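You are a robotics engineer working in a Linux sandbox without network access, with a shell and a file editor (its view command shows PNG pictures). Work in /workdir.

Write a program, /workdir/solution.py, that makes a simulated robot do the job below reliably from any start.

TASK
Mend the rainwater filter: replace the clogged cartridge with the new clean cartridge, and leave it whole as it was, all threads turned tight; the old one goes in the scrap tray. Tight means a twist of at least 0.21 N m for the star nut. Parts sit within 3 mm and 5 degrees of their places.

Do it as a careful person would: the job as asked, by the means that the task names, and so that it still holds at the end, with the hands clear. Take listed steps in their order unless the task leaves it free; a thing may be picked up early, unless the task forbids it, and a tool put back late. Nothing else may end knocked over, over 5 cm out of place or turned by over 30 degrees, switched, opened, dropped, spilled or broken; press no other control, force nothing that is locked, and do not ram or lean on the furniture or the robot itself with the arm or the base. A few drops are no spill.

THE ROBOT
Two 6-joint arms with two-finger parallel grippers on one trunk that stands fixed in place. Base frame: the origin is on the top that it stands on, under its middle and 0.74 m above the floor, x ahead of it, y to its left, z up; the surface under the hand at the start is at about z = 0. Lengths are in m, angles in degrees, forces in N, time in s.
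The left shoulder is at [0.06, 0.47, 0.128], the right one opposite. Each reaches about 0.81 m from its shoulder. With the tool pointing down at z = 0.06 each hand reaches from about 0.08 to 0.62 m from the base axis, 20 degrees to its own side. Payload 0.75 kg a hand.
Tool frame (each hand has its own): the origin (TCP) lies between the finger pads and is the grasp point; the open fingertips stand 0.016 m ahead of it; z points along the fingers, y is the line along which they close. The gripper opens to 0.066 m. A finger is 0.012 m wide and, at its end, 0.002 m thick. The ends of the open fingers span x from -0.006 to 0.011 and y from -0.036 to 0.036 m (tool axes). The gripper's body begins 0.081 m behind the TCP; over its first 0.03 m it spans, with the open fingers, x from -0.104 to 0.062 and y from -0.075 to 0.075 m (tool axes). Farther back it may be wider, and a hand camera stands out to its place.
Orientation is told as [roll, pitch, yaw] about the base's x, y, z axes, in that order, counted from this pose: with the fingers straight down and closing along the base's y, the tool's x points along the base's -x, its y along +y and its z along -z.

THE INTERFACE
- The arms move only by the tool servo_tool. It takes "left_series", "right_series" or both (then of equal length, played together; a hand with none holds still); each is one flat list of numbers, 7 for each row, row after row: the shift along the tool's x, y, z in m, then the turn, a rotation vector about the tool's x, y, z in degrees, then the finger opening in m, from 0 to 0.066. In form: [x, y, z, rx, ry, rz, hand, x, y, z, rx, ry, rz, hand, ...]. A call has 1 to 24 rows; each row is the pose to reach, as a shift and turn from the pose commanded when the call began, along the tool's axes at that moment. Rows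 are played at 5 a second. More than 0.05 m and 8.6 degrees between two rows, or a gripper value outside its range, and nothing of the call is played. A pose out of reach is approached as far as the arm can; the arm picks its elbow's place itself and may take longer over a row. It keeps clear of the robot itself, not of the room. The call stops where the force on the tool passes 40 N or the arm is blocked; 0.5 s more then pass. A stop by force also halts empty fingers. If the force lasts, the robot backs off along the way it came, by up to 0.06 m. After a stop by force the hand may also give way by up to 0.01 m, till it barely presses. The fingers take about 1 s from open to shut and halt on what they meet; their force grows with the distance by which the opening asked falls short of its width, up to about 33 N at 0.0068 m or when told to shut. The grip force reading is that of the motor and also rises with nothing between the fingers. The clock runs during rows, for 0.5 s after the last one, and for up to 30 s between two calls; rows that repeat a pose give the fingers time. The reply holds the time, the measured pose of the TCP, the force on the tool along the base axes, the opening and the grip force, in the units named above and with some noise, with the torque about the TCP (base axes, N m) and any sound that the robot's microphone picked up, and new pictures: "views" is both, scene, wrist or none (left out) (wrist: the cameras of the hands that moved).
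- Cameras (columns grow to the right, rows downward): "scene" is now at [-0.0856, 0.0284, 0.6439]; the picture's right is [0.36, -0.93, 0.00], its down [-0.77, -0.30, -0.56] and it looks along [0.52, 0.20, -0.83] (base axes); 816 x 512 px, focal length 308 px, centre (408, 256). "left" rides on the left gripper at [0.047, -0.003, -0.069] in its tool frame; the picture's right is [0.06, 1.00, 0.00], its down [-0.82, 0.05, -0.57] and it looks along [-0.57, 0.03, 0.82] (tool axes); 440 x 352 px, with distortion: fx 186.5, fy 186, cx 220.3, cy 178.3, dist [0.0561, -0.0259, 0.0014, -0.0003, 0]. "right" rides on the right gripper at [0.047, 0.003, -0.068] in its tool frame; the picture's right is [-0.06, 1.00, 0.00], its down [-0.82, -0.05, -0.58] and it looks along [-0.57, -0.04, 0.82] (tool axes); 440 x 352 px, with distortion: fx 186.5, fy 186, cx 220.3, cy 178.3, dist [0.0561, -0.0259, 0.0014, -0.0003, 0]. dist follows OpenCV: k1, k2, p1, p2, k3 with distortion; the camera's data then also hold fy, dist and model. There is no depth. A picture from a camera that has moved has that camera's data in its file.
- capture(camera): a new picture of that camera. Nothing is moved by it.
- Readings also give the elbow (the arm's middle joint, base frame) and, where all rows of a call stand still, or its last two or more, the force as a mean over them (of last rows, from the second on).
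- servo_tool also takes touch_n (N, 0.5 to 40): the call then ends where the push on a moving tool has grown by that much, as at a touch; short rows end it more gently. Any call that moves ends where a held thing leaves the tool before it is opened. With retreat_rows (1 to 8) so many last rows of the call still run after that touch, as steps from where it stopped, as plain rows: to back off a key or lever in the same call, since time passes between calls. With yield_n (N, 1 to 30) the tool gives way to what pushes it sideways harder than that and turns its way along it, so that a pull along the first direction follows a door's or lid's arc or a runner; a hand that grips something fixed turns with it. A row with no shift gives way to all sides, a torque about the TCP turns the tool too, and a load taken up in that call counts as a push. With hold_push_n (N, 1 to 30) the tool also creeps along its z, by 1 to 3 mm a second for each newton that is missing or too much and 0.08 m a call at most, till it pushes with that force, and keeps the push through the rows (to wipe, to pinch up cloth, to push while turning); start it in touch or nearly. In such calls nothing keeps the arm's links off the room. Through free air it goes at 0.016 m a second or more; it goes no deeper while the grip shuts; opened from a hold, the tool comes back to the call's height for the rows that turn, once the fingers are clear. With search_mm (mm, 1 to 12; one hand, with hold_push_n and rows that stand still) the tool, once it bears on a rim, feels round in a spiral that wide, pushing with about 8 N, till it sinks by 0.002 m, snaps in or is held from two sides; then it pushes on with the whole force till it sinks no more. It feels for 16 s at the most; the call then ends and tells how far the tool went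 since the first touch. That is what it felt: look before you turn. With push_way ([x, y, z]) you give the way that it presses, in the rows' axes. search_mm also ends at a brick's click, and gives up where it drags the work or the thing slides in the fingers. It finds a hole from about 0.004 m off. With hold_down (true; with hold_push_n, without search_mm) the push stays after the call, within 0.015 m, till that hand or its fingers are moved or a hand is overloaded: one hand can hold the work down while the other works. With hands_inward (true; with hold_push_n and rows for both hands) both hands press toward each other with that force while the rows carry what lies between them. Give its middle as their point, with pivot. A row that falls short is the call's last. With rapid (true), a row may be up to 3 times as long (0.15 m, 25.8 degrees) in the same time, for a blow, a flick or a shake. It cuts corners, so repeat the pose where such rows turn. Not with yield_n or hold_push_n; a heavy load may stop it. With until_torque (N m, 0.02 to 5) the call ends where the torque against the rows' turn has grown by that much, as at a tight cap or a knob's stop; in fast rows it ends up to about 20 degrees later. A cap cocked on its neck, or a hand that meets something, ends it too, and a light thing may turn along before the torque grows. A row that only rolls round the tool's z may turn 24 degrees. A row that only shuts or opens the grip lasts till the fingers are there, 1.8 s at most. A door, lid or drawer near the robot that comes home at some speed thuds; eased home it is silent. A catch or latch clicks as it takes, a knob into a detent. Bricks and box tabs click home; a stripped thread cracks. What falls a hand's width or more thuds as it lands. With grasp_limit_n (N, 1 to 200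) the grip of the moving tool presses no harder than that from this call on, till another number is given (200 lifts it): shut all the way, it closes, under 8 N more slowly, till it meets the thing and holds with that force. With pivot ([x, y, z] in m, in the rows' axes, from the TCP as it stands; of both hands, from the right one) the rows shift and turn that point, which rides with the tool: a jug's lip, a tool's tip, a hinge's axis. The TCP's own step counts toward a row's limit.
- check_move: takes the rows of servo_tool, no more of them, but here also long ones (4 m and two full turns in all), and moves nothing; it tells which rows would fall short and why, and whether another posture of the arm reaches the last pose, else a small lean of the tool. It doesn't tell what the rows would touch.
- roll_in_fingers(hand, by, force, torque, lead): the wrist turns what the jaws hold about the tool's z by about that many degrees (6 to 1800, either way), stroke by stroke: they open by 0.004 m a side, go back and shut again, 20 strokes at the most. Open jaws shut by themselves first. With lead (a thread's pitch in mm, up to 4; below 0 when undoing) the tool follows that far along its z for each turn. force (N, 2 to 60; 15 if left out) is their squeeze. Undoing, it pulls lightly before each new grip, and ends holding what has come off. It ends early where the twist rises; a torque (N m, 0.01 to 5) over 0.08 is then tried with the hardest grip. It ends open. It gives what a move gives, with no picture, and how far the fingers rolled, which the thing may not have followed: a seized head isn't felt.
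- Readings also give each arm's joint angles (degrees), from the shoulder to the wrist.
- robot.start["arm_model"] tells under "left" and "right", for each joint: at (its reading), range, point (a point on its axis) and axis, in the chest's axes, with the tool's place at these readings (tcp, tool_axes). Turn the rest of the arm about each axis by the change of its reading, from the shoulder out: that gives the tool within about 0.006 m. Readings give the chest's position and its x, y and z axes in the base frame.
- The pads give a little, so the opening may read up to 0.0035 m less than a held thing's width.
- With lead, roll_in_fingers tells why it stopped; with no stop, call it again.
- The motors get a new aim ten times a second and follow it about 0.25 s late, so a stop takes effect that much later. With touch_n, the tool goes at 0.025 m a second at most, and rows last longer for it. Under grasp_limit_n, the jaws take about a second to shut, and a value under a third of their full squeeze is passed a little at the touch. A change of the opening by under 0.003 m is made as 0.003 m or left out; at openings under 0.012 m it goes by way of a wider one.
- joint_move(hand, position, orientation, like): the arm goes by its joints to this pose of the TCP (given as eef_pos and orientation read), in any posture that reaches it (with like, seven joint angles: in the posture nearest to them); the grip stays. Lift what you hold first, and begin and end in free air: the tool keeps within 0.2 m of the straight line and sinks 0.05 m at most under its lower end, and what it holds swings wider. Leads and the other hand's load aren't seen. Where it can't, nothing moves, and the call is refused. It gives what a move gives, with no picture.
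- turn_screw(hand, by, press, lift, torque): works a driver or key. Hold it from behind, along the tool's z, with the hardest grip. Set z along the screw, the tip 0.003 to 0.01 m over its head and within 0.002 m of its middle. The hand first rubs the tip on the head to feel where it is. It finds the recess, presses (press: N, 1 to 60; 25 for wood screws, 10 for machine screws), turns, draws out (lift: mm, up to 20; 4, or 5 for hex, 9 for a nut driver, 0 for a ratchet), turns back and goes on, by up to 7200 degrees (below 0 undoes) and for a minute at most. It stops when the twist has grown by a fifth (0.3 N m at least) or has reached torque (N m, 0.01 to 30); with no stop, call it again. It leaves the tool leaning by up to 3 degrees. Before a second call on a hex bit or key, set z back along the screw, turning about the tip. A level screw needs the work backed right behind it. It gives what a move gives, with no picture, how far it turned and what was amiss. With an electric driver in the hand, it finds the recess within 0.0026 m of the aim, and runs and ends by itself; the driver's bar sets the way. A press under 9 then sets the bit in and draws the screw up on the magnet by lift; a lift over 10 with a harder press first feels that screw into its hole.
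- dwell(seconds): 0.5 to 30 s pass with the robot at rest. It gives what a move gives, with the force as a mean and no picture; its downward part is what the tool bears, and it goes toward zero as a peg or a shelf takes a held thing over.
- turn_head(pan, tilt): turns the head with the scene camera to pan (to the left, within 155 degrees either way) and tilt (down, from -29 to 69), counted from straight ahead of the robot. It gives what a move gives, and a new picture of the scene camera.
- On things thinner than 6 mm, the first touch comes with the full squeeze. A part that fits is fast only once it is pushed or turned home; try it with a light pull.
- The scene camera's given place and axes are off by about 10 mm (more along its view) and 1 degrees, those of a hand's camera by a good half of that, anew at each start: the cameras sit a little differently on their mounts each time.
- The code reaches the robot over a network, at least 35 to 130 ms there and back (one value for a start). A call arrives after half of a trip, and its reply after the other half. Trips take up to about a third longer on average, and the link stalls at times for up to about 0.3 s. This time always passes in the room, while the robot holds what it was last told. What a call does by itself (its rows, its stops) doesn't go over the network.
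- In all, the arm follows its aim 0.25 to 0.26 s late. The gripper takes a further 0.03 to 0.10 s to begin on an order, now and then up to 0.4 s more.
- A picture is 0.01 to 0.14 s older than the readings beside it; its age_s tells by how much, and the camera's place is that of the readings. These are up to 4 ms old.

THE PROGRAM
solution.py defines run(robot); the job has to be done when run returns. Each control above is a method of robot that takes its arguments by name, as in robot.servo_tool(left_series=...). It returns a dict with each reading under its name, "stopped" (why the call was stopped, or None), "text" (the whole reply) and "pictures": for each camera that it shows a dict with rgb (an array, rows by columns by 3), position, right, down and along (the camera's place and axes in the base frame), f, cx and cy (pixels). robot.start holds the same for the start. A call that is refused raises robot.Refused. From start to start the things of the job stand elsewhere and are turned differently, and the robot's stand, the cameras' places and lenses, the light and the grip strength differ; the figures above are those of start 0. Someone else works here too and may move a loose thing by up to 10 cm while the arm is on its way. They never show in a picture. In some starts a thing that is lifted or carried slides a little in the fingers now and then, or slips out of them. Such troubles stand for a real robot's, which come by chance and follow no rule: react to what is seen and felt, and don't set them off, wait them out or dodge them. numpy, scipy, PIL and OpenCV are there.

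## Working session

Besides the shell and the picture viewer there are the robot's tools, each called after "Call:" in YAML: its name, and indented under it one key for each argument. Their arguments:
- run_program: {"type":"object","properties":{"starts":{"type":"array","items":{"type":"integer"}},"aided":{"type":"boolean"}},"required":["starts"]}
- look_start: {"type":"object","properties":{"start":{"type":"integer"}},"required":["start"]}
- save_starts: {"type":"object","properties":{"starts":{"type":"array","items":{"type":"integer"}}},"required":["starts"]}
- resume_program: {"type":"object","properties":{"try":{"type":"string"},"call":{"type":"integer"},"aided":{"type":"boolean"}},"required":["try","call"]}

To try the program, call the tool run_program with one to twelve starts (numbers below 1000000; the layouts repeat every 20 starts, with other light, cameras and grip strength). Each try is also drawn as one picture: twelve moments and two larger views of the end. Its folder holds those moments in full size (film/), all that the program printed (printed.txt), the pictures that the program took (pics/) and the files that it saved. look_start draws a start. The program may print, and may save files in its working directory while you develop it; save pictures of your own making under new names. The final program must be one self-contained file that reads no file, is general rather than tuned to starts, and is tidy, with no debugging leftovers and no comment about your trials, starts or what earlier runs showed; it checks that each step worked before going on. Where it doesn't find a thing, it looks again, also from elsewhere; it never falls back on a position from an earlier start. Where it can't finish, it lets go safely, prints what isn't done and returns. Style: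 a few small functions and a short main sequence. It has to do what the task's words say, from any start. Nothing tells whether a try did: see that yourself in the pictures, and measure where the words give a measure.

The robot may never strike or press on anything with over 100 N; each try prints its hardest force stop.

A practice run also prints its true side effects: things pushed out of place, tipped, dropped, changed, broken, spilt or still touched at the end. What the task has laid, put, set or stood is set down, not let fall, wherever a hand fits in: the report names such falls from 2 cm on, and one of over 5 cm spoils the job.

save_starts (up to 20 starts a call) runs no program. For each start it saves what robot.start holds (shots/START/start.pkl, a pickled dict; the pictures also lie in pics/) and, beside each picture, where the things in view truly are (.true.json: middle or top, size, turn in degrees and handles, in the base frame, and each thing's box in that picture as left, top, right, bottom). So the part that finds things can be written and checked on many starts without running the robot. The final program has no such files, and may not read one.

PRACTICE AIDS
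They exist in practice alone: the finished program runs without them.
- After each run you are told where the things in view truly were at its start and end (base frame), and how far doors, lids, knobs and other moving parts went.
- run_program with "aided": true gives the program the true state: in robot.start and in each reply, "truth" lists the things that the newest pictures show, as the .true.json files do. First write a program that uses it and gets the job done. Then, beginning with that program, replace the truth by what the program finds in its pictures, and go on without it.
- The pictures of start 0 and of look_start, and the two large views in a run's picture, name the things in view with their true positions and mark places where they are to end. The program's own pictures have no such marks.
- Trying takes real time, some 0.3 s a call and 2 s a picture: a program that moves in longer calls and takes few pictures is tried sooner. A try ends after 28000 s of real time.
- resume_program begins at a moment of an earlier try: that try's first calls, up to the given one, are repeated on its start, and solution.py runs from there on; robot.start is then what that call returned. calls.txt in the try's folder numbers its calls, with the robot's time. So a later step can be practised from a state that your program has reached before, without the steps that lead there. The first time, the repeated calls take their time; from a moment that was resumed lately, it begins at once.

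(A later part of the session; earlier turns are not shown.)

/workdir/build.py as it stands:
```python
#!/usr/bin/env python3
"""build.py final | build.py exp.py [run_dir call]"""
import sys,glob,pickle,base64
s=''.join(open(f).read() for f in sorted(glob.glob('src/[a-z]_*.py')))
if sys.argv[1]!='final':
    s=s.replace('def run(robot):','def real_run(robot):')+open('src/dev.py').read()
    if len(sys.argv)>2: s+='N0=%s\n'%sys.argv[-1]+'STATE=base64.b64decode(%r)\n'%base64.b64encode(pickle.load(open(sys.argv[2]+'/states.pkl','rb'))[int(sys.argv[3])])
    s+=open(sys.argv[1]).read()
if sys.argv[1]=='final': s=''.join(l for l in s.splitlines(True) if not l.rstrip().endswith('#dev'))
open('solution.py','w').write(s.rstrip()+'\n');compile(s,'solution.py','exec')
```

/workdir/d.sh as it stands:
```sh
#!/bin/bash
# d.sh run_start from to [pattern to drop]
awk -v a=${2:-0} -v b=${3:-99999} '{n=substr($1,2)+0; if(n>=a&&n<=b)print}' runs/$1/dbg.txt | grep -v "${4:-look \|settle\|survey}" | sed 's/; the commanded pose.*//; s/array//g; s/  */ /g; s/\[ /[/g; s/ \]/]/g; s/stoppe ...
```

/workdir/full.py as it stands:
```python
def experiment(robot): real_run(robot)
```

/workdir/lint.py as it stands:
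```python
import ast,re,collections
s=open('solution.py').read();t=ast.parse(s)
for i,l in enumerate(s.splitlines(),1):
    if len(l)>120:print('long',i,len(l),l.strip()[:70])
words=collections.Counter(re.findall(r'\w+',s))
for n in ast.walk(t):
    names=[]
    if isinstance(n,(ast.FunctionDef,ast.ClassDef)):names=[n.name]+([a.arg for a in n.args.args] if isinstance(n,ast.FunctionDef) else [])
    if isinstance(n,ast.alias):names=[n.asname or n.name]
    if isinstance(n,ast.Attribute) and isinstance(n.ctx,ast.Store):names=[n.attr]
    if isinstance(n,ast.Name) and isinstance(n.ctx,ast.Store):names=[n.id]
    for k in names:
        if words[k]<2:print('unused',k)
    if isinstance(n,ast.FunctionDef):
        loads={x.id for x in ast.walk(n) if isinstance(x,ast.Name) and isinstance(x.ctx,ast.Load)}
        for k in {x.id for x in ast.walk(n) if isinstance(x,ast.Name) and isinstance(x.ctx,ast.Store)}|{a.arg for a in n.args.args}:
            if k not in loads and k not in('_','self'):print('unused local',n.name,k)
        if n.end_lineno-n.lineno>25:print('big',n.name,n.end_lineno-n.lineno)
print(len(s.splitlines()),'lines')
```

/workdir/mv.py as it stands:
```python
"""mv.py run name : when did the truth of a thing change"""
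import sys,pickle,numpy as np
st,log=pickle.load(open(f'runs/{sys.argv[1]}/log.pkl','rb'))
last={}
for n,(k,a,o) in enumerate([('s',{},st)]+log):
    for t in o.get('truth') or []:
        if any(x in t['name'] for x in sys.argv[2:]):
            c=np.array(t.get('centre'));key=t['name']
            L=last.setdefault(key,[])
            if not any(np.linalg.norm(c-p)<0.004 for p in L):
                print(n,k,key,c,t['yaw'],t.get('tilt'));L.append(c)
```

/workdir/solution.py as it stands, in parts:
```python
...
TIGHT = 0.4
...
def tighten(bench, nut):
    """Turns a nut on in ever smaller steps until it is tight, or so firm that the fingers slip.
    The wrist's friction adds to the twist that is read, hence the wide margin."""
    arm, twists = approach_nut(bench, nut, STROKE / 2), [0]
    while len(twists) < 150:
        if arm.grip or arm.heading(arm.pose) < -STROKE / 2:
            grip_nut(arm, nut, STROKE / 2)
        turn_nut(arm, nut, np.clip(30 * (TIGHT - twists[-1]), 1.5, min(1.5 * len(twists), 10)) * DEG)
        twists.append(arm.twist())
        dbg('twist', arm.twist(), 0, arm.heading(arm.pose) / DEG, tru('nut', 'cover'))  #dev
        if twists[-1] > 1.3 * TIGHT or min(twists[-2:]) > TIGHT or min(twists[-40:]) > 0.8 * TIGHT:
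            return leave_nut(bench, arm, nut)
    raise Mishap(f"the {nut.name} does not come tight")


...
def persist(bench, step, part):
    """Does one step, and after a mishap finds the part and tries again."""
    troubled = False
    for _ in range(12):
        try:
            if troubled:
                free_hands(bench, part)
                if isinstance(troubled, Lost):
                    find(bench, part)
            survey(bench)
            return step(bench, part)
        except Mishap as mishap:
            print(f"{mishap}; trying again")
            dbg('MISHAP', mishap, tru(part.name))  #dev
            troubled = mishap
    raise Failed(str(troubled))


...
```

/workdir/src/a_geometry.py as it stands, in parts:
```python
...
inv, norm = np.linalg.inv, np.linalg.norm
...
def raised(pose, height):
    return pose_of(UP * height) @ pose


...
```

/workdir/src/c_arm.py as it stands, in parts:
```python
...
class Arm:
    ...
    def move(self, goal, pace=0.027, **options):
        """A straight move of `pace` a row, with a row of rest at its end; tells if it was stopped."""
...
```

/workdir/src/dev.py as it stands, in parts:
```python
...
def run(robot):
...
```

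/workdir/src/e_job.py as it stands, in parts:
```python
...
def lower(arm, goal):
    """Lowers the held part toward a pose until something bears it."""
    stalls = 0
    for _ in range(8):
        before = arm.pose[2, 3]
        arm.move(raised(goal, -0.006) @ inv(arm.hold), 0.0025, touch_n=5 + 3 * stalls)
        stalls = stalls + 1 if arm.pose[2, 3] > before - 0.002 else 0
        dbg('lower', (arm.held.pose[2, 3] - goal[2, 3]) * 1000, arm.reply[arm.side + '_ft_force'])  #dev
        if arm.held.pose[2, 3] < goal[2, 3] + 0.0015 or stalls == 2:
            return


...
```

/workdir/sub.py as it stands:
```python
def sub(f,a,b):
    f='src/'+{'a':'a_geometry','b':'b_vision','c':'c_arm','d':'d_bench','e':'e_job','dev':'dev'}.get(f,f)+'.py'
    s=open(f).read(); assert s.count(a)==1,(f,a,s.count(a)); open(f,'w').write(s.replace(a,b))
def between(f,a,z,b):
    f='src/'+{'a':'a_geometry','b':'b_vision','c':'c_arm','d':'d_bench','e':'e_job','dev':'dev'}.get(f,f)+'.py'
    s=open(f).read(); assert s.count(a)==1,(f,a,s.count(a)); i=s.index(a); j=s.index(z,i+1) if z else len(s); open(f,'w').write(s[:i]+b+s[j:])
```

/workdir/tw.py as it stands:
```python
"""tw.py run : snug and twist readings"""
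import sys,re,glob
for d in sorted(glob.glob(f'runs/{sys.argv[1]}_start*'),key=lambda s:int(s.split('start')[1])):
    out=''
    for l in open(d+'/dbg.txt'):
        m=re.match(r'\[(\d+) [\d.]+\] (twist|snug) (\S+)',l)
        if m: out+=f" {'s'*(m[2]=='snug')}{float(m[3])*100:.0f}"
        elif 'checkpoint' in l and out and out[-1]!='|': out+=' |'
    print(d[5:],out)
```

```bash
cd /workdir && grep -H "MISHAP" runs/027_*/dbg.txt | sed 's/runs\/027_start//; s/\/dbg.txt//' | cut -c1-190; python tw.py 027 | cut -c1-250; n=$(grep MISHAP runs/027_start44/dbg.txt | head -1 | sed 's/\[\([0-9]*\).*/\1/'); ./d.sh 027_start44 $((n-62)) $((n+1)) "survey\|grip \|seek\|settle\| > " | sed 's/np.float64//' | cut -c1-190 | head -70
```

```text
44:[459 794.3] MISHAP the cover does not go in [([0.273, -0.014, 0.133], -90.0, 1)]
44:[622 1088.3] MISHAP the right nut lies too badly in the fingers [([0.27, 0.062, 0.144], -60.0, 0), ([0.271, -0.103, 0.172], 90.0, 0)]
46:[326 577.6] MISHAP the cover is not where it was [([-0.081, -0.15, 0.049], 89.0, 0)]
47:[506 922.2] MISHAP the right nut does not take the thread [([0.32, 0.012, 0.144], -21.0, 0), ([0.32, -0.154, 0.185], -101.0, 4)]
48:[267 470.0] MISHAP the clogged cartridge slipped out of the fingers [([0.319, -0.07, 0.053], -90.0, 0)]
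48:[332 573.2] MISHAP the strainer is not where it was [([0.052, -0.273, 0.04], -61.0, 0)]
50:[466 810.9] MISHAP the right nut had to be put within reach, upright [([0.22, 0.062, 0.143], -97.0, 0), ([0.107, -0.155, 0.019], 93.0, 0)]
53:[376 659.4] MISHAP the left nut lies too badly in the fingers [([0.221, 0.114, 0.174], 140.0, 0), ([0.046, -0.216, 0.019], 60.0, 0)]
54:[265 473.3] MISHAP the clogged cartridge slipped out of the fingers [([0.321, 0.092, 0.028], -131.0, 90)]
54:[295 520.2] MISHAP the clogged cartridge had to be put within reach, upright [([0.061, 0.115, 0.039], -42.0, 0)]
027_start32  s34 | s31 | 1 2 4 6 0 4 0 9 4 2 3 7 10 4 3 4 6 6 5 1 7 60 | 8 5 12 9 24 25 33 40 40 36 42 41 | 16 57 |
027_start44  s23 | s35 | 0 6 6 6 6 4 7 5 5 8 4 7 4 7 4 6 1 4 15 23 33 38 43 48 | 13 14 16 21 25 31 35 34 41 38 44 46 | 21 54 |
027_start45  s17 | s38 | 3 5 3 5 2 3 8 5 7 6 6 0 1 7 17 33 33 38 41 45 | 11 12 19 18 18 30 33 36 41 43 | 19 56 |
027_start46  s17 | s32 | 9 4 8 3 5 5 7 5 5 3 2 2 4 5 1 3 5 13 24 33 31 44 51 | 13 13 18 19 21 32 33 41 40 38 45 47 | 20 67 |
027_start47  s46 | s29 | 2 2 6 6 6 4 6 8 9 9 3 14 6 5 9 7 3 3 7 3 5 2 19 26 37 36 40 45 52 | 13 18 20 18 28 34 34 40 44 43 | 25 61 |
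027_start48  s18 | s33 | 5 3 3 5 1 6 8 5 4 4 5 4 3 6 7 13 25 25 38 39 40 49 51 | 16 18 14 18 21 32 30 33 41 42 | 19 55 |
027_start49  s34 | s28 | 6 4 5 5 5 5 7 4 1 5 6 3 1 6 6 6 2 2 3 4 5 14 26 36 37 40 45 46 | 18 13 18 17 30 31 40 38 42 43 | 19 63 |
027_start50  s17 | s33 | 8 8 4 9 0 3 7 4 5 2 2 6 2 10 3 11 21 34 36 40 42 48 | 12 17 18 20 21 29 30 39 37 43 40 44 52 | 21 57 |
027_start51  s35 | s29 | 0 5 0 6 1 8 6 8 13 8 4 5 6 8 5 1 4 4 7 9 9 6 12 20 24 35 39 46 47 | 14 12 19 28 23 34 38 40 42 48 | 20 57 |
027_start52  s22 | s36 | 7 1 8 6 11 3 9 5 3 8 6 4 4 5 16 29 37 36 46 41 | 9 15 17 18 22 25 27 33 40 39 36 45 46 | 13 57 |
027_start53  s15 | s27 | 4 3 2 8 8 2 10 7 4 7 5 4 5 5 5 20 24 31 36 45 47 | 13 18 19 17 27 18 28 36 37 39 40 46 51 | 23 62 |
027_start54  s14 s17 | s34 | 5 6 5 1 2 3 3 9 6 2 3 4 5 6 9 14 32 38 41 45 | 13 13 16 15 17 23 39 41 41 | 15 58 |
[397 707.5] look right 1 56 [0.4 0.31 -1.09 -0.02 -0.05 -0.03]
[397 707.5] merit cover [1.] 1
[397 707.5] hold cover (([0.01, 0.03, -0.02, -0.04, 0.04, -0.01]), ([266.64, -7.51, 171.86]), (0.10789722621494911)) [([0.27, -0.018, 0.124], -90.0, 0)]
[399 710.4] look right 0.92 50 [0.18 0.1 -0.24 -0. -0.03 0.01]
[399 710.4] merit cover [1.] 1
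[399 710.4] hold cover (([0.01, -0.01, 0.03, 0. , 0.02, 0.01]), ([265.9 , -9.28, 197.61]), (0.5222814704352944)) [([0.269, -0.02, 0.151], -90.0, 1)]
[404 719.3] lower 53.6 [3.6, 8.3, 1.5]
[405 720.4] lower 49.2 [-4.4, -8.9, -5.5]
[406 721.6] lower 45.3 [0.5, 1.0, -3.1]
[407 722.8] lower 44.7 [-5.5, -10.3, -6.7]
[408 724.0] lower 39.6 [-1.3, -3.8, -3.9]
[409 725.1] lower 34.5 [3.6, 9.3, 1.0]
[410 726.3] lower 29 [-4.3, -9.3, -5.6]
[411 728.1] lower 16.4 [-3.9, -6.9, -5.5]
[412 728.1] look right 1 57 [0.22 0.2 -0.58 -0. -0.04 0.02]
[412 728.1] merit cover [1.] 1
[412 728.1] hold cover (([-0.03, 0. , -0.02, -0.06, -0.03, -0.]), ([265.4 , -8.65, 158.82]), (0.9673385380697764)) [([0.269, -0.02, 0.112], -90.0, 1)]
[414 731.7] look right 0.837 49 [0.39 0.06 -0.38 -0.02 -0.06 -0.03]
[414 731.7] merit cover [1.] 1
[414 731.7] hold cover (([0. , 0.01, -0.01, 0.01, -0.01, 0.01]), ([266.54, -7.44, 204.41]), (0.0619520120939731)) [([0.27, -0.018, 0.158], -90.0, 0)]
[421 744.3] lower 57.4 [1.1, 3.0, 0.2]
[422 745.3] lower 51 [-4.3, -5.1, -5.3]
[423 746.7] lower 48 [3.8, 7.3, 1.4]
[424 747.8] lower 43.7 [-3.7, -8.6, -4.6]
[425 749.2] lower 41.1 [3.0, 6.6, 1.1]
[426 750.5] lower 35.2 [-4.5, -10.4, -6.1]
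[427 751.9] lower 29.9 [0.7, 1.2, -3.3]
[428 753.0] lower 23.8 [4.7, 10.2, 0.7]
[429 753.0] look right 1 59 [0.17 0.26 -0.86 -0.02 -0.02 -0.01]
[429 753.0] merit cover [0.99] 0.988
[429 753.0] hold cover (([0.02, 0.02, 0.01, -0.05, 0.05, -0.]), ([266.6 , -8.42, 165.99]), (0.3628171225482204)) [([0.27, -0.02, 0.119], -90.0, 0)]
[431 756.4] look right 0.922 51 [0.39 0.05 -0.18 0. -0.06 -0.02]
[431 756.4] merit cover [1.] 1
[431 756.4] hold cover (([-0.01, -0.02, -0.01, 0.01, -0.04, -0.]), ([266.36, -9.74, 198.45]), (0.3495592376790483)) [([0.27, -0.021, 0.152], -90.0, 1)]
[435 763.3] lower 51.7 [4.2, 7.7, 1.1]
[436 764.4] lower 49.5 [-4.7, -10.3, -6.0]
[437 765.6] lower 46.7 [-0.8, -2.2, -3.8]
[438 766.6] lower 42.4 [4.0, 7.2, 2.2]
[439 768.0] lower 36.4 [-3.7, -8.4, -4.7]
[440 769.3] lower 32.7 [3.4, 8.3, 1.3]
[441 770.5] lower 26.9 [-3.8, -9.1, -5.5]
[442 771.8] lower 23.4 [0.2, 0.0, -2.7]
[443 771.8] look right 0.984 63 [0.14 0.07 -0.6 -0.04 -0.02 0.01]
[443 771.8] merit cover [1.] 1
[443 771.8] hold cover (([-0. , 0.02, -0.01, -0.05, 0.02, -0.01]), ([266.81, -8.65, 165.76]), (0.3816890462599809)) [([0.27, -0.02, 0.119], -90.0, 0)]
[445 775.1] look right 0.875 48 [0.28 0.06 -0.41 -0.03 -0.04 0.]
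[445 775.1] merit cover [1.] 1
[445 775.1] hold cover (([0. , 0.01, 0.01, -0. , -0.01, 0.01]), ([265.74, -8.41, 200.16]), (0.4257834744076252)) [([0.269, -0.019, 0.154], -90.0, 1)]
[451 785.7] lower 57.1 [0.6, 2.7, -0.2]
[452 787.0] lower 53 [3.3, 7.3, 1.3]
[453 788.3] lower 49.8 [-3.5, -8.0, -5.7]
[454 789.5] lower 47.4 [2.7, 4.9, 0.1]
[455 790.5] lower 44.6 [-0.3, 0.2, -1.4]
[456 791.6] lower 41.9 [-2.8, -6.8, -6.5]
[457 792.9] lower 40.8 [-3.7, -8.7, -5.9]
[458 794.3] lower 36.5 [2.2, 4.9, -1.4]
[459 794.3] look right 1 73 [0.32 0.14 -0.61 -0.01 -0.02 -0.02]
[459 794.3] merit cover [0.98] 0.977
[459 794.3] hold cover (([-0.01, 0.01, -0.03, -0.07, 0.02, 0.01]), ([268.4 , -3.83, 178.83]), (1.2696700418387745)) [([0.273, -0.014, 0.133], -90.0, 1)]
[459 794.3] MISHAP the cover does not go in [([0.273, -0.014, 0.133], -90.0, 1)]
[460 797.6] travel right [263.23 -11.88 237.97] [50. -180.] [-0.17 -219.98 119.57] [251.63 251.63 119.57] 0
```

```bash
cd /workdir && f() { ./d.sh $1 $2 $3 "survey\|grip \|seek\|look\|merit\| > \|travel" | sed 's/np.float64//' | cut -c1-200; echo; }; f 027_start44 608 622; f 027_start53 362 376; f 027_start47 455 480 | head -14; python mv.py 027_start50 "star nut" | sed -n 17,26p;  ./d.sh 027_start50 438 447 "survey [lcs]\|grip \|seek\|look\|merit\|settle"; python mv.py 027_start46 cover | sed -n 5,12p;  python mv.py 027_start48 strainer | sed -n 4,12p
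```

```text
[613 1073.5] standing right nut (([-0.88, 0.63, -0.14, 0.01, -0.01, 0.29]), ([178.4 , -279.19, 33.92]), ([-0., 0., 1.])) [([0.27, 0.062, 0.144], -60.0, 0), ([0.177, -0.287, 0.019], -32.0, 0)]
[614 1076.2] settle [-0.59 -0.62 1.82 0.11 -0.03 -0.17]
[617 1078.7] hold right nut (([0.65, 0.91, 0.17, 0.1 , -0.1 , 0.52]), ([178. , -278.56, 33.55]), (0.14662709510722982)) [([0.27, 0.062, 0.144], -60.0, 0), ([0.177, -0.287, 0.019], -33.0, 1)]
[619 1080.7] hold right nut (([0.15, 0.12, -0.17, -0. , -0.04, 0.13]), ([177.85, -277.57, 53.56]), (0.3774988433057783)) [([0.27, 0.062, 0.144], -60.0, 0), ([0.176, -0.286, 0.039], -33.0, 1)]
[622 1088.3] hold right nut (([0.11, 0.01, 0.21, 0.05, 0.06, -0.69]), ([269.5 , -92.15, 184.81]), (0.8955571544910893)) [([0.27, 0.062, 0.144], -60.0, 0), ([0.271, -0.103, 0.172], 90.0, 0)]
[622 1088.3] MISHAP the right nut lies too badly in the fingers [([0.27, 0.062, 0.144], -60.0, 0), ([0.271, -0.103, 0.172], 90.0, 0)]

[365 640.3] standing left nut (([-1.48, -0.09, 0.53, 0. , 0.01, -0.12]), ([-21.28, 280.22, 33.73]), ([0., 0., 1.])) [([-0.031, 0.264, 0.019], -30.0, 0), ([0.046, -0.216, 0.019], 60.0, 0)]
[366 642.9] settle [1.7 1.23 0.64 0.37 -0.09 -0.06]
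[367 644.7] settle [2.01 0.75 0.33 0.15 -0.3 0.14]
[368 646.5] settle [-0.37 0.6 -0.33 0.09 0.19 0.25]
[371 649.0] hold left nut (([-0.22, -0.55, -0.63, -0.01, -0.01, 0.2]), ([-20.88, 279.33, 33.1]), (0.014598054034922793)) [([-0.031, 0.264, 0.019], -30.0, 0), ([0.046, -0.216, 0.019], 60.0, 0)]
[373 651.0] hold left nut (([-0.04, -0.11, -0.13, -0.01, -0.02, 0.02]), ([-21.13, 280.56, 54.04]), (0.4209669245443007)) [([-0.031, 0.265, 0.04], -30.0, 0), ([0.046, -0.216, 0.019], 60.0, 0)]
[376 659.4] hold left nut (([0.65, 1.1 , 0.15, -0.03, 0.01, -5.47]), ([231.94, 130.19, 187.65]), (0.17047347397009413)) [([0.221, 0.114, 0.174], 140.0, 0), ([0.046, -0.216, 0.019], 60.0, 0)]
[376 659.4] MISHAP the left nut lies too badly in the fingers [([0.221, 0.114, 0.174], 140.0, 0), ([0.046, -0.216, 0.019], 60.0, 0)]

[455 827.7] settle [0.22 0.91 0.89 0.13 -0.4 0.5]
[458 830.2] hold right nut (([0.54, -0. , 1.01, -0.02, 0. , 1.22]), ([302.54, -419.09, 35.09]), (0.07198886282198842)) [([0.32, 0.012, 0.144], -21.0, 0), ([0.275, -0.423, 0.021], -30.0, 4)]
[460 832.3] hold right nut (([-0.08, -0. , 0.24, -0.03, -0.06, 2.02]), ([301.38, -419.24, 55.93]), (0.3255564419029462)) [([0.32, 0.012, 0.144], -21.0, 0), ([0.273, -0.423, 0.042], -30.0, 4)]
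[463 840.7] hold right nut (([0.04, 0.23, 0.28, 0.04, 0. , 1.21]), ([340.71, -145.64, 187.3]), (0.19173534697020606)) [([0.32, 0.012, 0.144], -21.0, 0), ([0.318, -0.15, 0.174], 138.0, 4)]
[465 842.9] hold right nut (([0.08, -0.12, -0.04, 0.04, 0.01, -2.73]), ([342.03, -145.49, 172.75]), (0.20203254672527854)) [([0.32, 0.012, 0.144], -21.0, 0), ([0.319, -0.15, 0.159], 137.0, 4)]
[465 842.9] settle [0.9 -1.05 0.25 0.01 -0.2 2.2]
[466 845.3] settle [0.03 -1.44 2.25 -0.07 -0.05 0.17]
[467 847.2] settle [-1.03 0.92 -0.76 0.04 0.04 0.18]
[468 849.0] settle [0.76 0.72 0.12 0.11 -0.07 0.07]
[469 850.8] settle [0.56 -0.13 -0.31 0.14 0.22 -0.43]
[470 852.6] lower 2.87 [0.4, 1.3, 1.3]
[471 853.9] lower 2.68 [-2.3, -2.5, -1.3]
[472 855.6] lower 2.76 [0.8, 0.1, 0.3]
[473 855.6] hold right nut (([-0.13, 0.05, 0.03, 0.05, 0. , 2.]), ([342.78, -146.28, 166.61]), (0.20888094723996073)) [([0.32, 0.012, 0.144], -21.0, 0), ([0.32, -0.151, 0.153], 140.0, 4)]
194 servo_tool star nut [-0.036 -0.276  0.029] 89.0 0
196 servo_tool star nut [-0.036 -0.275  0.019] 89.0 0
378 servo_tool star nut [0.327 0.155 0.175] 45.0 0
379 servo_tool star nut [0.221 0.062 0.177] 140.0 1
443 servo_tool star nut [-0.085 -0.31   0.013] 110.0 73
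454 servo_tool star nut [-0.085 -0.31   0.036] 110.0 73
456 servo_tool star nut [-0.079 -0.302  0.049] 109.0 70
457 servo_tool star nut [ 0.107 -0.156  0.04 ] 92.0 4
459 servo_tool star nut [ 0.107 -0.156  0.027] 93.0 4
461 servo_tool star nut [ 0.108 -0.156  0.02 ] 93.0 3
[441 769.0] survey right nut [-1.9 0.28 -0.05 0.02 -0.03 0.14]
[441 769.0] travel right [219.22 -431.41 319.89] [200. -330.] [-39.92 -280.19 78.35] [319.89 78.35 78.35] 0
[444 776.1] standing right nut (([-40.19, -28.52, -14.41, -94.24, -39.77, -140.55]), ([-80.12, -308.71, 18.94]), ([0.85, 0.43, 0.31])) [([0.22, 0.062, 0.143], -97.0, 0), ([-0.085, -0.31, 0.013], 110.0, 73)]
[444 776.1] travel right [-42.73 -278.43 78.61] [-59.67 -292.69] [-76.61 -306.95 92.49] [78.61 78.61 92.49] 0
[447 784.2] standing right nut (([0.45, -0.17, 0.19, -6.34, -5.67, -1.71]), ([-79.66, -308.88, 19.13]), ([0.83, 0.44, 0.34])) [([0.22, 0.062, 0.143], -97.0, 0), ([-0.085, -0.31, 0.013], 110.0, 73)]
203 servo_tool filter cover [ 0.011 -0.18   0.206] 106.0 1
204 servo_tool filter cover [-0.009 -0.18   0.074] 90.0 0
206 servo_tool filter cover [-0.009 -0.179  0.059] 90.0 0
208 servo_tool filter cover [-0.009 -0.179  0.049] 90.0 0
325 servo_tool filter cover [-0.079 -0.151  0.049] 89.0 0
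327 servo_tool filter cover [-0.099 -0.143  0.049] 89.0 0
341 servo_tool filter cover [-0.098 -0.146  0.066] 89.0 1
343 servo_tool filter cover [-0.098 -0.146  0.282] 88.0 1
245 servo_tool leaf strainer [ 0.045 -0.175  0.065] -60.0 1
247 servo_tool leaf strainer [ 0.045 -0.176  0.051] -59.0 0
249 servo_tool leaf strainer [ 0.045 -0.176  0.04 ] -60.0 0
331 servo_tool leaf strainer [ 0.052 -0.273  0.04 ] -61.0 0
346 servo_tool leaf strainer [ 0.052 -0.275  0.059] -61.0 0
348 servo_tool leaf strainer [ 0.154 -0.146  0.152] -76.0 0
351 servo_tool leaf strainer [ 0.322 -0.071  0.143] -92.0 0
352 servo_tool leaf strainer [ 0.32  -0.069  0.091] -92.0 0
```

```bash
cd /workdir && python - <<'E'
from sub import *
sub('e','''    """Lowers the held part toward a pose until something bears it."""
    stalls = 0
    for _ in range(8):
        before = arm.pose[2, 3]
        arm.move(raised(goal, -0.006) @ inv(arm.hold), 0.0025, touch_n=5 + 3 * stalls)''','''    """Lowers the held part toward a pose until something bears it. The joints' friction can pass
    for a touch, so each new go is a little firmer."""
    stalls = 0
    for go in range(14):
        before = arm.pose[2, 3]
        arm.move(raised(goal, -0.006) @ inv(arm.hold), 0.0025, touch_n=min(5 + 2.5 * go, 16))''')
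E
cat > movers.py <<'E'
"""movers.py run... : things that moved on the table while no hand held anything"""
import sys,pickle,glob,numpy as np
for d in sorted(sum((glob.glob(f'runs/{r}_start*') for r in sys.argv[1:]),[])):
    st,log=pickle.load(open(d+'/log.pkl','rb'));prev=None
    for n,(k,a,o) in enumerate(log,1):
        T=o.get('truth')
        if not T or 'left_opening' not in o:continue
        if prev is not None:
            P,po=prev
            for t in T:
                c=np.array(t.get('centre',t.get('top',[0,0,1])))
                same=[np.array(p['centre']) for p in P if p['name']==t['name'] and 'centre' in p]
                if len(same)!=sum(u['name']==t['name'] for u in T) or not same:continue
                p=min(same,key=lambda p:np.linalg.norm(p-c));dist=np.linalg.norm(p-c)
                if dist>.008 and min(o[s+'_finger_force']<5 and po[s+'_finger_force']<5 for s in('left','right')):
                    side=[s for s in('left','right') if s+'_series' in a]
                    print(d[5:],n,t['name'],p,'->',c,'tilt',t.get('tilt'),side,[(np.array(x[s+'_eef_pos']).round(2).tolist()) for s in side for x in(po,o)])
        prev=T,o
E
python movers.py 016 025 026 027 | cut -c1-200
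```

```text
016_start7 312 leaf strainer [0.159 0.023 0.04 ] -> [ 0.175 -0.053  0.04 ] tilt 0 ['right'] [[0.17, -0.2, 0.13], [0.15, 0.02, 0.13]]
016_start8 464 star nut [-0.03  -0.221  0.019] -> [ 0.003 -0.177  0.021] tilt 178 ['right'] [[0.19, -0.33, 0.08], [-0.03, -0.22, 0.07]]
025_start22 347 filter cover [0.099 0.187 0.049] -> [0.055 0.255 0.049] tilt 0 ['left'] [[0.16, 0.32, 0.14], [0.1, 0.19, 0.14]]
025_start31 434 star nut [ 0.138 -0.159  0.019] -> [ 0.135 -0.229  0.016] tilt 90 ['right'] [[0.2, -0.31, 0.08], [0.13, -0.16, 0.08]]
026_start33 454 star nut [ 0.07  -0.189  0.019] -> [ 0.125 -0.222  0.014] tilt 75 ['right'] [[0.15, -0.31, 0.12], [0.07, -0.18, 0.08]]
026_start41 299 leaf strainer [0.094 0.164 0.04 ] -> [0.052 0.095 0.04 ] tilt 0 ['left'] [[0.16, 0.3, 0.13], [0.1, 0.17, 0.12]]
027_start44 328 leaf strainer [-0.038 -0.228  0.04 ] -> [-0.095 -0.173  0.04 ] tilt 0 ['right'] [[0.08, -0.33, 0.12], [-0.05, -0.23, 0.12]]
027_start46 325 filter cover [-0.009 -0.179  0.049] -> [-0.079 -0.151  0.049] tilt 0 ['right'] [[0.09, -0.3, 0.2], [-0.02, -0.17, 0.14]]
027_start46 327 filter cover [-0.079 -0.151  0.049] -> [-0.099 -0.143  0.049] tilt 0 ['right'] [[-0.02, -0.17, 0.14], [-0.02, -0.17, 0.14]]
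027_start48 331 leaf strainer [ 0.045 -0.176  0.04 ] -> [ 0.052 -0.273  0.04 ] tilt 0 ['right'] [[0.13, -0.3, 0.12], [0.04, -0.18, 0.12]]
027_start50 443 star nut [-0.036 -0.275  0.019] -> [-0.085 -0.31   0.013] tilt 73 ['right'] [[0.2, -0.32, 0.08], [-0.04, -0.27, 0.08]]
```

```bash
cd /workdir && python - <<'E'
from sub import *
sub('e','''0.8 * TIGHT:
''','''0.8 * TIGHT:
            print(f"The {nut.name} bears a twist of {twists[-1]:.2f} N m.")
''')
sub('e','''print(f"{mishap}; trying again")''','''print(f"Trying again: {mishap}.")''')
E
./build.py final && python lint.py && grep -n "dbg\|tru(\|#dev\|checkpoint\|pickle\|open(" solution.py; rm -rf src_028; cp -r src src_028
```

```text
unused run
1525 lines
```

Call:
run_program:
  starts: [55,56,57,58,59,60,61,62,63,64,65,66]

```text
start 55: the program ran to its end; ended at 1127 s after 653 calls; force stops 0; side effects: none; picture: runs/028_start55/film.png
truly, at the start (base frame, m): clean cartridge middle [0.175, -0.178, 0.039], turned -128.0 degrees; filter cover middle [0.27, -0.02, 0.095], turned -90.0 degrees; star nut middle [0.27, 0.062, 0.143], turned -90.0 degrees; star nut middle [0.27, -0.102, 0.143], turned -90.0 degrees; scrap top [0.225, 0.214, 0.004], turned -81.0 degrees; leaflet middle [0.529, -0.209, 0.133], turned -91.0 degrees; scrap tray middle [0.225, 0.214, 0.018], turned -81.0 degrees
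truly, at the end (base frame, m): filter cover middle [0.27, -0.02, 0.095], turned -90.0 degrees; star nut middle [0.27, 0.062, 0.143], turned 127.0 degrees; star nut middle [0.27, -0.102, 0.143], turned 130.0 degrees; clogged cartridge middle [0.225, 0.217, 0.043], turned -80.0 degrees; scrap top [0.225, 0.214, 0.004], turned -81.0 degrees; scrap tray middle [0.225, 0.214, 0.018], turned -81.0 degrees
Trying again: the strainer slipped out of the fingers.
The left nut bears a twist of 0.43 N m.
The right nut bears a twist of 0.43 N m.
The left nut bears a twist of 0.62 N m.
The filter is whole and tight; the clogged cartridge is in the scrap tray.

start 56: the program ran to its end; ended at 981 s after 540 calls; force stops 3, the hardest at 47 N; side effects: none; picture: runs/028_start56/film.png
truly, at the start (base frame, m): clean cartridge middle [0.154, -0.25, 0.039], turned 119.0 degrees; filter cover middle [0.17, -0.02, 0.095], turned -90.0 degrees; star nut middle [0.17, 0.062, 0.143], turned -90.0 degrees; star nut middle [0.17, -0.102, 0.143], turned -90.0 degrees; scrap top [0.112, 0.216, 0.004], turned -57.0 degrees; leaflet middle [0.394, -0.245, 0.133], turned -94.0 degrees; scrap tray middle [0.112, 0.216, 0.018], turned -57.0 degrees
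truly, at the end (base frame, m): leaf strainer middle [0.168, -0.019, 0.076], turned -87.0 degrees; filter cover middle [-0.094, -0.191, 0.053], turned -31.0 degrees; star nut middle [0.278, 0.294, 0.019], turned 59.0 degrees; star nut middle [-0.101, -0.285, 0.019], turned 88.0 degrees; clogged cartridge middle [0.114, 0.218, 0.043], turned -88.0 degrees; leaflet middle [0.394, -0.245, 0.133], turned -94.0 degrees; scrap tray middle [0.112, 0.216, 0.018], turned -57.0 degrees
Trying again: the clean cartridge slipped out of the fingers.
Trying again: the fingers missed the clean cartridge.
Trying again: the clean cartridge had to be put within reach, upright.
Trying again: the cover is not where it was.
Trying again: the cover is not where it was.
Trying again: the left arm cannot make a move (row 1 steps farther than a row can; nothing moved).
Trying again: the cover is not where it was.
Stopped: the cover is out of reach. Not done: put in the cover; screw on the left nut; screw on the right nut; tighten the left nut; tighten the right nut; tighten the left nut; last look at the clogged cartridge

start 57: the program ran to its end; ended at 1055 s after 613 calls; force stops 0; side effects: none; picture: runs/028_start57/film.png
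truly, at the start (base frame, m): clean cartridge middle [0.24, -0.203, 0.039], turned 107.0 degrees; filter cover middle [0.22, -0.02, 0.095], turned -90.0 degrees; star nut middle [0.22, 0.062, 0.143], turned -90.0 degrees; star nut middle [0.22, -0.102, 0.143], turned -90.0 degrees; scrap top [0.36, 0.215, 0.004], turned -58.0 degrees; leaflet middle [0.449, -0.235, 0.133], turned -95.0 degrees; scrap tray middle [0.36, 0.215, 0.018], turned -58.0 degrees
truly, at the end (base frame, m): filter cover middle [0.219, -0.02, 0.095], turned -90.0 degrees; star nut middle [0.22, 0.062, 0.143], turned 122.0 degrees; star nut middle [0.22, -0.102, 0.143], turned 148.0 degrees; clogged cartridge middle [0.36, 0.215, 0.043], turned -13.0 degrees; scrap top [0.36, 0.215, 0.004], turned -58.0 degrees; leaflet middle [0.449, -0.235, 0.133], turned -95.0 degrees; scrap tray middle [0.36, 0.215, 0.018], turned -58.0 degrees
The left nut bears a twist of 0.42 N m.
The right nut bears a twist of 0.44 N m.
The left nut bears a twist of 0.62 N m.
The filter is whole and tight; the clogged cartridge is in the scrap tray.

start 58: the program ran to its end; ended at 1129 s after 620 calls; force stops 0; side effects: none; picture: runs/028_start58/film.png
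truly, at the start (base frame, m): clean cartridge middle [0.237, -0.217, 0.039], turned -48.0 degrees; filter cover middle [0.17, -0.02, 0.095], turned -90.0 degrees; star nut middle [0.17, 0.062, 0.143], turned -90.0 degrees; star nut middle [0.17, -0.102, 0.143], turned -90.0 degrees; scrap top [0.114, 0.221, 0.004], turned -56.0 degrees; leaflet middle [0.426, -0.218, 0.133], turned -89.0 degrees; scrap tray middle [0.114, 0.221, 0.018], turned -56.0 degrees
truly, at the end (base frame, m): filter cover middle [0.169, -0.02, 0.095], turned -90.0 degrees; star nut middle [0.17, 0.062, 0.143], turned 114.0 degrees; star nut middle [0.17, -0.102, 0.143], turned 154.0 degrees; clogged cartridge middle [0.116, 0.22, 0.043], turned -116.0 degrees; scrap tray middle [0.114, 0.221, 0.018], turned -56.0 degrees; leaflet middle [0.426, -0.218, 0.133], turned -89.0 degrees
The left nut bears a twist of 0.49 N m.
The right nut bears a twist of 0.44 N m.
The left nut bears a twist of 0.64 N m.
The filter is whole and tight; the clogged cartridge is in the scrap tray.

start 59: the program ran to its end; ended at 1046 s after 620 calls; force stops 0; side effects: none; picture: runs/028_start59/film.png
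truly, at the start (base frame, m): clean cartridge middle [0.135, -0.233, 0.039], turned 168.0 degrees; filter cover middle [0.17, -0.07, 0.095], turned -90.0 degrees; star nut middle [0.17, 0.012, 0.143], turned -90.0 degrees; star nut middle [0.17, -0.152, 0.143], turned -90.0 degrees; scrap top [0.071, 0.173, 0.004], turned -115.0 degrees; leaflet middle [0.394, -0.228, 0.133], turned -99.0 degrees
truly, at the end (base frame, m): filter cover middle [0.17, -0.069, 0.095], turned -90.0 degrees; star nut middle [0.17, 0.012, 0.143], turned 111.0 degrees; star nut middle [0.17, -0.152, 0.143], turned 94.0 degrees; clogged cartridge middle [0.071, 0.173, 0.043], turned -99.0 degrees; leaflet middle [0.394, -0.228, 0.133], turned -99.0 degrees; scrap tray middle [0.071, 0.173, 0.018], turned -115.0 degrees
Trying again: the right nut had to be put within reach, upright.
The left nut bears a twist of 0.44 N m.
The right nut bears a twist of 0.45 N m.
The left nut bears a twist of 0.59 N m.
The filter is whole and tight; the clogged cartridge is in the scrap tray.

start 60: the program ran to its end; ended at 1156 s after 676 calls; force stops 0; side effects: none; picture: runs/028_start60/film.png
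truly, at the start (base frame, m): clean cartridge middle [0.246, -0.156, 0.039], turned 179.0 degrees; filter cover middle [0.27, 0.03, 0.095], turned -90.0 degrees; star nut middle [0.27, 0.112, 0.143], turned -90.0 degrees; star nut middle [0.27, -0.052, 0.143], turned -90.0 degrees; scrap top [0.344, 0.344, 0.004], turned -69.0 degrees; scrap tray middle [0.344, 0.344, 0.018], turned -69.0 degrees; leaflet middle [0.491, -0.23, 0.133], turned -86.0 degrees
truly, at the end (base frame, m): filter cover middle [0.27, 0.03, 0.095], turned -90.0 degrees; star nut middle [0.27, 0.112, 0.143], turned 67.0 degrees; star nut middle [0.27, -0.052, 0.143], turned 149.0 degrees; clogged cartridge middle [0.342, 0.343, 0.043], turned -24.0 degrees; scrap top [0.344, 0.344, 0.004], turned -69.0 degrees; scrap tray middle [0.344, 0.344, 0.018], turned -69.0 degrees; leaflet middle [0.491, -0.23, 0.133], turned -86.0 degrees
Trying again: the left nut had to be put within reach, upright.
Trying again: the left nut had to be put within reach, upright.
The left nut bears a twist of 0.46 N m.
The right nut bears a twist of 0.45 N m.
The left nut bears a twist of 0.68 N m.
The filter is whole and tight; the clogged cartridge is in the scrap tray.

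start 61: the program ran to its end; ended at 1051 s after 601 calls; force stops 0; side effects: none; picture: runs/028_start61/film.png
truly, at the start (base frame, m): clean cartridge middle [0.161, -0.222, 0.039], turned -77.0 degrees; filter cover middle [0.22, -0.02, 0.095], turned -90.0 degrees; star nut middle [0.22, 0.062, 0.143], turned -90.0 degrees; star nut middle [0.22, -0.102, 0.143], turned -90.0 degrees; scrap top [0.267, 0.209, 0.004], turned -64.0 degrees; leaflet middle [0.424, -0.306, 0.133], turned -81.0 degrees; scrap tray middle [0.267, 0.209, 0.018], turned -64.0 degrees
truly, at the end (base frame, m): filter cover middle [0.221, -0.02, 0.095], turned -90.0 degrees; star nut middle [0.22, 0.062, 0.143], turned 122.0 degrees; star nut middle [0.22, -0.102, 0.143], turned -150.0 degrees; clogged cartridge middle [0.265, 0.21, 0.043], turned -93.0 degrees; leaflet middle [0.424, -0.306, 0.133], turned -81.0 degrees; scrap tray middle [0.267, 0.209, 0.018], turned -64.0 degrees
The left nut bears a twist of 0.46 N m.
The right nut bears a twist of 0.46 N m.
The left nut bears a twist of 0.55 N m.
The filter is whole and tight; the clogged cartridge is in the scrap tray.

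start 62: the program ran to its end; ended at 1112 s after 636 calls; force stops 0; side effects: none; picture: runs/028_start62/film.png
truly, at the start (base frame, m): clean cartridge middle [0.316, -0.127, 0.039], turned 168.0 degrees; filter cover middle [0.27, 0.08, 0.095], turned -90.0 degrees; star nut middle [0.27, 0.162, 0.143], turned -90.0 degrees; star nut middle [0.27, -0.002, 0.143], turned -90.0 degrees; scrap top [0.27, 0.302, 0.004], turned -73.0 degrees; scrap tray middle [0.27, 0.302, 0.018], turned -73.0 degrees
truly, at the end (base frame, m): filter cover middle [0.27, 0.08, 0.095], turned -90.0 degrees; star nut middle [0.27, 0.162, 0.143], turned 115.0 degrees; star nut middle [0.27, -0.002, 0.143], turned 148.0 degrees; clogged cartridge middle [0.268, 0.304, 0.043], turned -21.0 degrees; scrap top [0.27, 0.302, 0.004], turned -73.0 degrees; scrap tray middle [0.27, 0.302, 0.018], turned -73.0 degrees
Trying again: the cover slipped out of the fingers.
The left nut bears a twist of 0.44 N m.
The right nut bears a twist of 0.46 N m.
The left nut bears a twist of 0.60 N m.
The filter is whole and tight; the clogged cartridge is in the scrap tray.

start 63: the program ran to its end; ended at 1033 s after 599 calls; force stops 0; side effects: none; picture: runs/028_start63/film.png
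truly, at the start (base frame, m): clean cartridge middle [0.147, -0.268, 0.039], turned -3.0 degrees; filter cover middle [0.17, -0.07, 0.095], turned -90.0 degrees; star nut middle [0.17, 0.012, 0.143], turned -90.0 degrees; star nut middle [0.17, -0.152, 0.143], turned -90.0 degrees; scrap top [0.295, 0.147, 0.004], turned -53.0 degrees; leaflet middle [0.366, -0.272, 0.133], turned -95.0 degrees
truly, at the end (base frame, m): filter cover middle [0.17, -0.069, 0.095], turned -90.0 degrees; star nut middle [0.17, 0.012, 0.143], turned 110.0 degrees; star nut middle [0.17, -0.152, 0.143], turned -23.0 degrees; clogged cartridge middle [0.294, 0.148, 0.043], turned -53.0 degrees; scrap top [0.295, 0.147, 0.004], turned -53.0 degrees; leaflet middle [0.366, -0.272, 0.133], turned -95.0 degrees; scrap tray middle [0.295, 0.147, 0.018], turned -53.0 degrees
The left nut bears a twist of 0.50 N m.
The right nut bears a twist of 0.42 N m.
The left nut bears a twist of 0.60 N m.
The filter is whole and tight; the clogged cartridge is in the scrap tray.

start 64: the program ran to its end; ended at 1073 s after 617 calls; force stops 0; side effects: none; picture: runs/028_start64/film.png
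truly, at the start (base frame, m): clean cartridge middle [0.283, -0.297, 0.039], turned 180.0 degrees; filter cover middle [0.27, -0.02, 0.095], turned -90.0 degrees; star nut middle [0.27, 0.062, 0.143], turned -90.0 degrees; star nut middle [0.27, -0.102, 0.143], turned -90.0 degrees; scrap top [0.241, 0.234, 0.004], turned -85.0 degrees; leaflet middle [0.463, -0.346, 0.133], turned -86.0 degrees; scrap tray middle [0.241, 0.234, 0.018], turned -85.0 degrees
truly, at the end (base frame, m): filter cover middle [0.27, -0.02, 0.095], turned -90.0 degrees; star nut middle [0.27, 0.062, 0.143], turned 128.0 degrees; star nut middle [0.27, -0.102, 0.143], turned -37.0 degrees; clogged cartridge middle [0.24, 0.238, 0.043], turned -84.0 degrees; scrap top [0.241, 0.234, 0.004], turned -85.0 degrees; leaflet middle [0.463, -0.346, 0.133], turned -86.0 degrees; scrap tray middle [0.241, 0.234, 0.018], turned -85.0 degrees
The left nut bears a twist of 0.41 N m.
The right nut bears a twist of 0.46 N m.
The left nut bears a twist of 0.54 N m.
The filter is whole and tight; the clogged cartridge is in the scrap tray.

start 65: the program ran to its end; ended at 1155 s after 660 calls; force stops 0; side effects: none; picture: runs/028_start65/film.png
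truly, at the start (base frame, m): clean cartridge middle [0.04, -0.107, 0.039], turned 143.0 degrees; filter cover middle [0.17, -0.02, 0.095], turned -90.0 degrees; star nut middle [0.17, 0.062, 0.143], turned -90.0 degrees; star nut middle [0.17, -0.102, 0.143], turned -90.0 degrees; scrap top [0.159, 0.232, 0.004], turned -116.0 degrees; scrap tray middle [0.159, 0.232, 0.018], turned -116.0 degrees; leaflet middle [0.335, -0.387, 0.133], turned -74.0 degrees
truly, at the end (base frame, m): filter cover middle [0.169, -0.019, 0.095], turned -90.0 degrees; star nut middle [0.17, 0.062, 0.143], turned 112.0 degrees; star nut middle [0.17, -0.102, 0.143], turned 153.0 degrees; clogged cartridge middle [0.162, 0.233, 0.043], turned -71.0 degrees; scrap top [0.159, 0.232, 0.004], turned -116.0 degrees; leaflet middle [0.335, -0.387, 0.133], turned -74.0 degrees; scrap tray middle [0.159, 0.232, 0.018], turned -116.0 degrees
Trying again: the right nut does not take the thread.
The left nut bears a twist of 0.46 N m.
The right nut bears a twist of 0.45 N m.
The left nut bears a twist of 0.61 N m.
The filter is whole and tight; the clogged cartridge is in the scrap tray.

start 66: the program ran to its end; ended at 1082 s after 602 calls; force stops 0; side effects: none; picture: runs/028_start66/film.png
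truly, at the start (base frame, m): clean cartridge middle [0.182, -0.273, 0.039], turned -100.0 degrees; filter cover middle [0.17, -0.07, 0.095], turned -90.0 degrees; star nut middle [0.17, 0.012, 0.143], turned -90.0 degrees; star nut middle [0.17, -0.152, 0.143], turned -90.0 degrees; scrap top [0.137, 0.18, 0.004], turned -112.0 degrees; leaflet middle [0.383, -0.295, 0.133], turned -81.0 degrees
truly, at the end (base frame, m): filter cover middle [0.17, -0.069, 0.095], turned -90.0 degrees; star nut middle [0.17, 0.012, 0.143], turned 111.0 degrees; star nut middle [0.17, -0.152, 0.143], turned 155.0 degrees; clogged cartridge middle [0.137, 0.182, 0.043], turned 67.0 degrees; leaflet middle [0.383, -0.295, 0.133], turned -81.0 degrees; scrap tray middle [0.137, 0.18, 0.018], turned -112.0 degrees
The left nut bears a twist of 0.45 N m.
The right nut bears a twist of 0.47 N m.
The left nut bears a twist of 0.62 N m.
The filter is whole and tight; the clogged cartridge is in the scrap tray.
```

```bash
cd /workdir && cp solution.py final_028.py; ls runs/028_start56; head -5 runs/028_start56/calls.txt; grep -n -i "stop" runs/028_start56/calls.txt | grep -iv "touch\|changed by" | head -20; wc -l runs/028_start56/calls.txt
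```

```text
calls.txt
film
film.png
pics
printed.txt
solution.py
1 1.2 s servo_tool
2 4.8 s servo_tool
3 5.7 s servo_tool
4 8.7 s servo_tool
5 9.8 s turn_head
539 runs/028_start56/calls.txt
```

View /workdir/runs/028_start56/film.png

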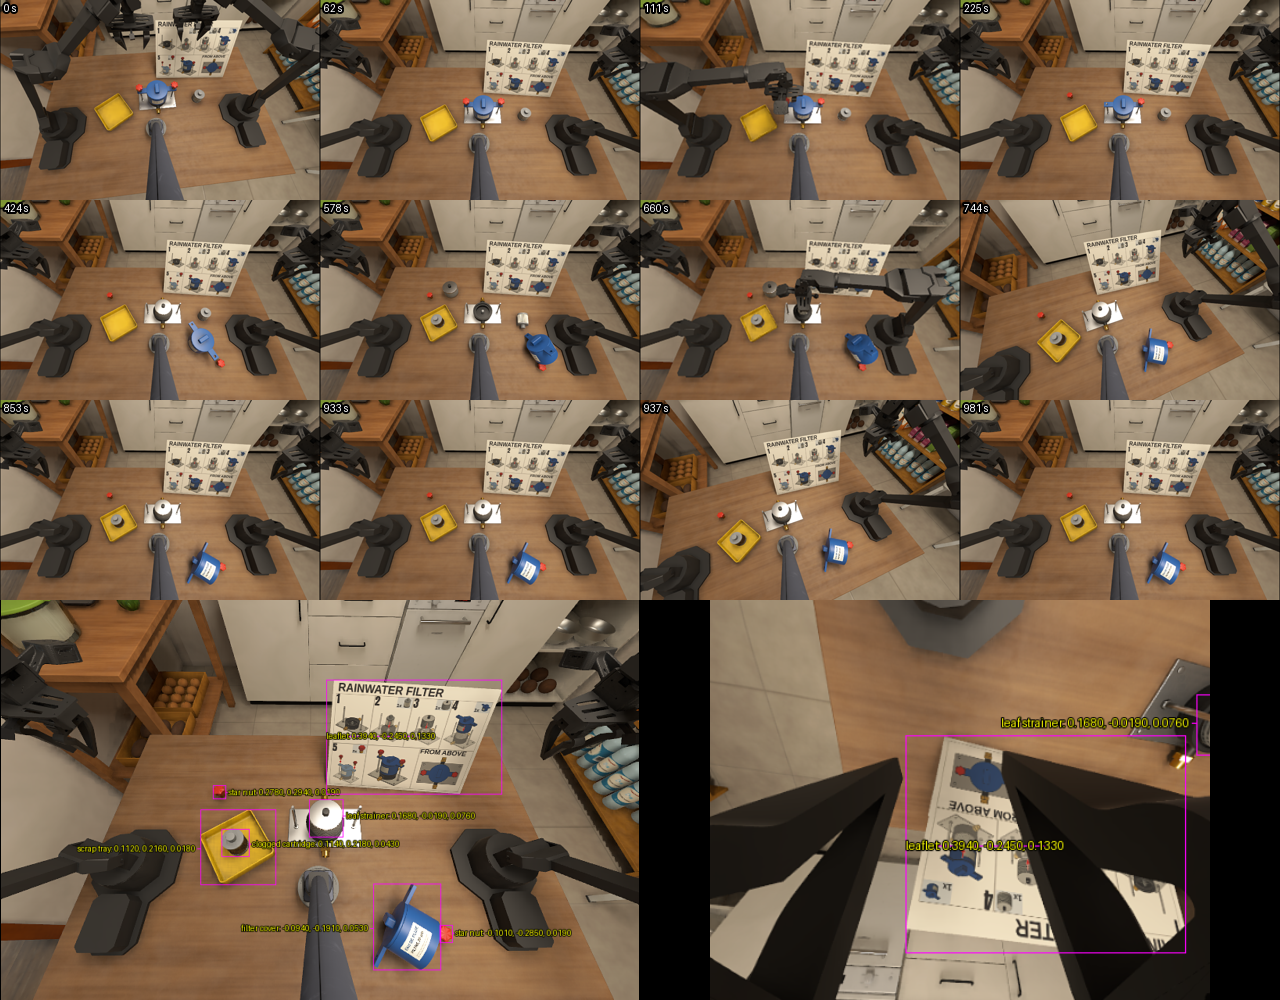

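```bash
cd /workdir && ./build.py full.py; ls runs/028_start56/pics | grep png | sed -n '55,200p' | tr '\n' ' '; ls runs/028_start56/film; grep -n "capture\|turn_head" runs/028_start56/calls.txt | sed -n '52,140p' | awk '{printf "%s:%s%s ",$1,$2,substr($4,1,1)}' | sed 's/[0-9]*:\([0-9]*\):/\1:/g'
```

```text
317_left.png 320_scene.png 323_right.png 329_right.png 331_right.png 337_scene.png 338_scene.png 343_right.png 363_scene.png 364_scene.png 368_right.png 372_right.png 374_right.png 380_right.png 382_right.png 386_right.png 391_scene.png 394_right.png 398_right.png 400_right.png 405_right.png 408_right.png 416_right.png 419_right.png 423_scene.png 426_left.png 430_left.png 432_left.png 437_left.png 440_left.png 445_left.png 448_left.png 454_scene.png 458_right.png 463_scene.png 464_scene.png 465_scene.png 468_right.png 471_right.png 474_right.png 479_left.png 482_scene.png 485_right.png 490_scene.png 491_scene.png 492_scene.png 495_right.png 498_right.png 501_right.png 507_left.png 511_left.png 516_left.png 520_scene.png 521_scene.png 522_scene.png 525_right.png 528_right.png 531_right.png 538_left.png 543_left.png 554_scene.png 557_right.png 562_scene.png 563_scene.png 564_scene.png 567_right.png 570_right.png 573_right.png 579_left.png 583_scene.png 584_scene.png 00_0s.png
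01_62s.png
02_111s.png
03_225s.png
04_424s.png
05_578s.png
06_660s.png
07_744s.png
08_853s.png
09_933s.png
10_937s.png
11_981s.png
279:495.5c 282:501.3t 285:507.2c 291:515.6c 293:517.6c 299:528.1t 300:530.2t 305:541.6c 324:578.3t 325:579.9t 329:591.2c 333:597.2c 335:599.1c 340:611.6c 342:613.3c 346:617.9c 351:627.0t 354:636.2c 358:641.4c 360:643.2c 365:650.8c 368:653.3c 375:666.2c 378:669.8c 382:677.4t 385:683.4c 389:688.3c 391:690.2c 396:697.3c 399:702.1c 404:710.0c 407:712.9c 412:721.7t 416:729.6c 421:739.9t 422:741.9t 423:744.1t 426:749.6c 429:755.8c 432:765.4c 437:775.3c 440:782.7t 443:790.2c 448:801.1t 449:802.9t 450:804.9t 453:811.2c 456:817.2c 459:826.6c 465:837.8c 469:841.3c 474:845.8c 477:852.7t 478:854.4t 479:856.3t 482:862.5c 485:868.3c 488:878.0c 495:890.2c 500:897.0c 509:914.2t 512:921.7c 517:933.0t 518:935.0t 519:937.2t 522:943.6c 525:949.6c 528:959.5c 534:971.3c 538:979.5t 539:981.3t 
```

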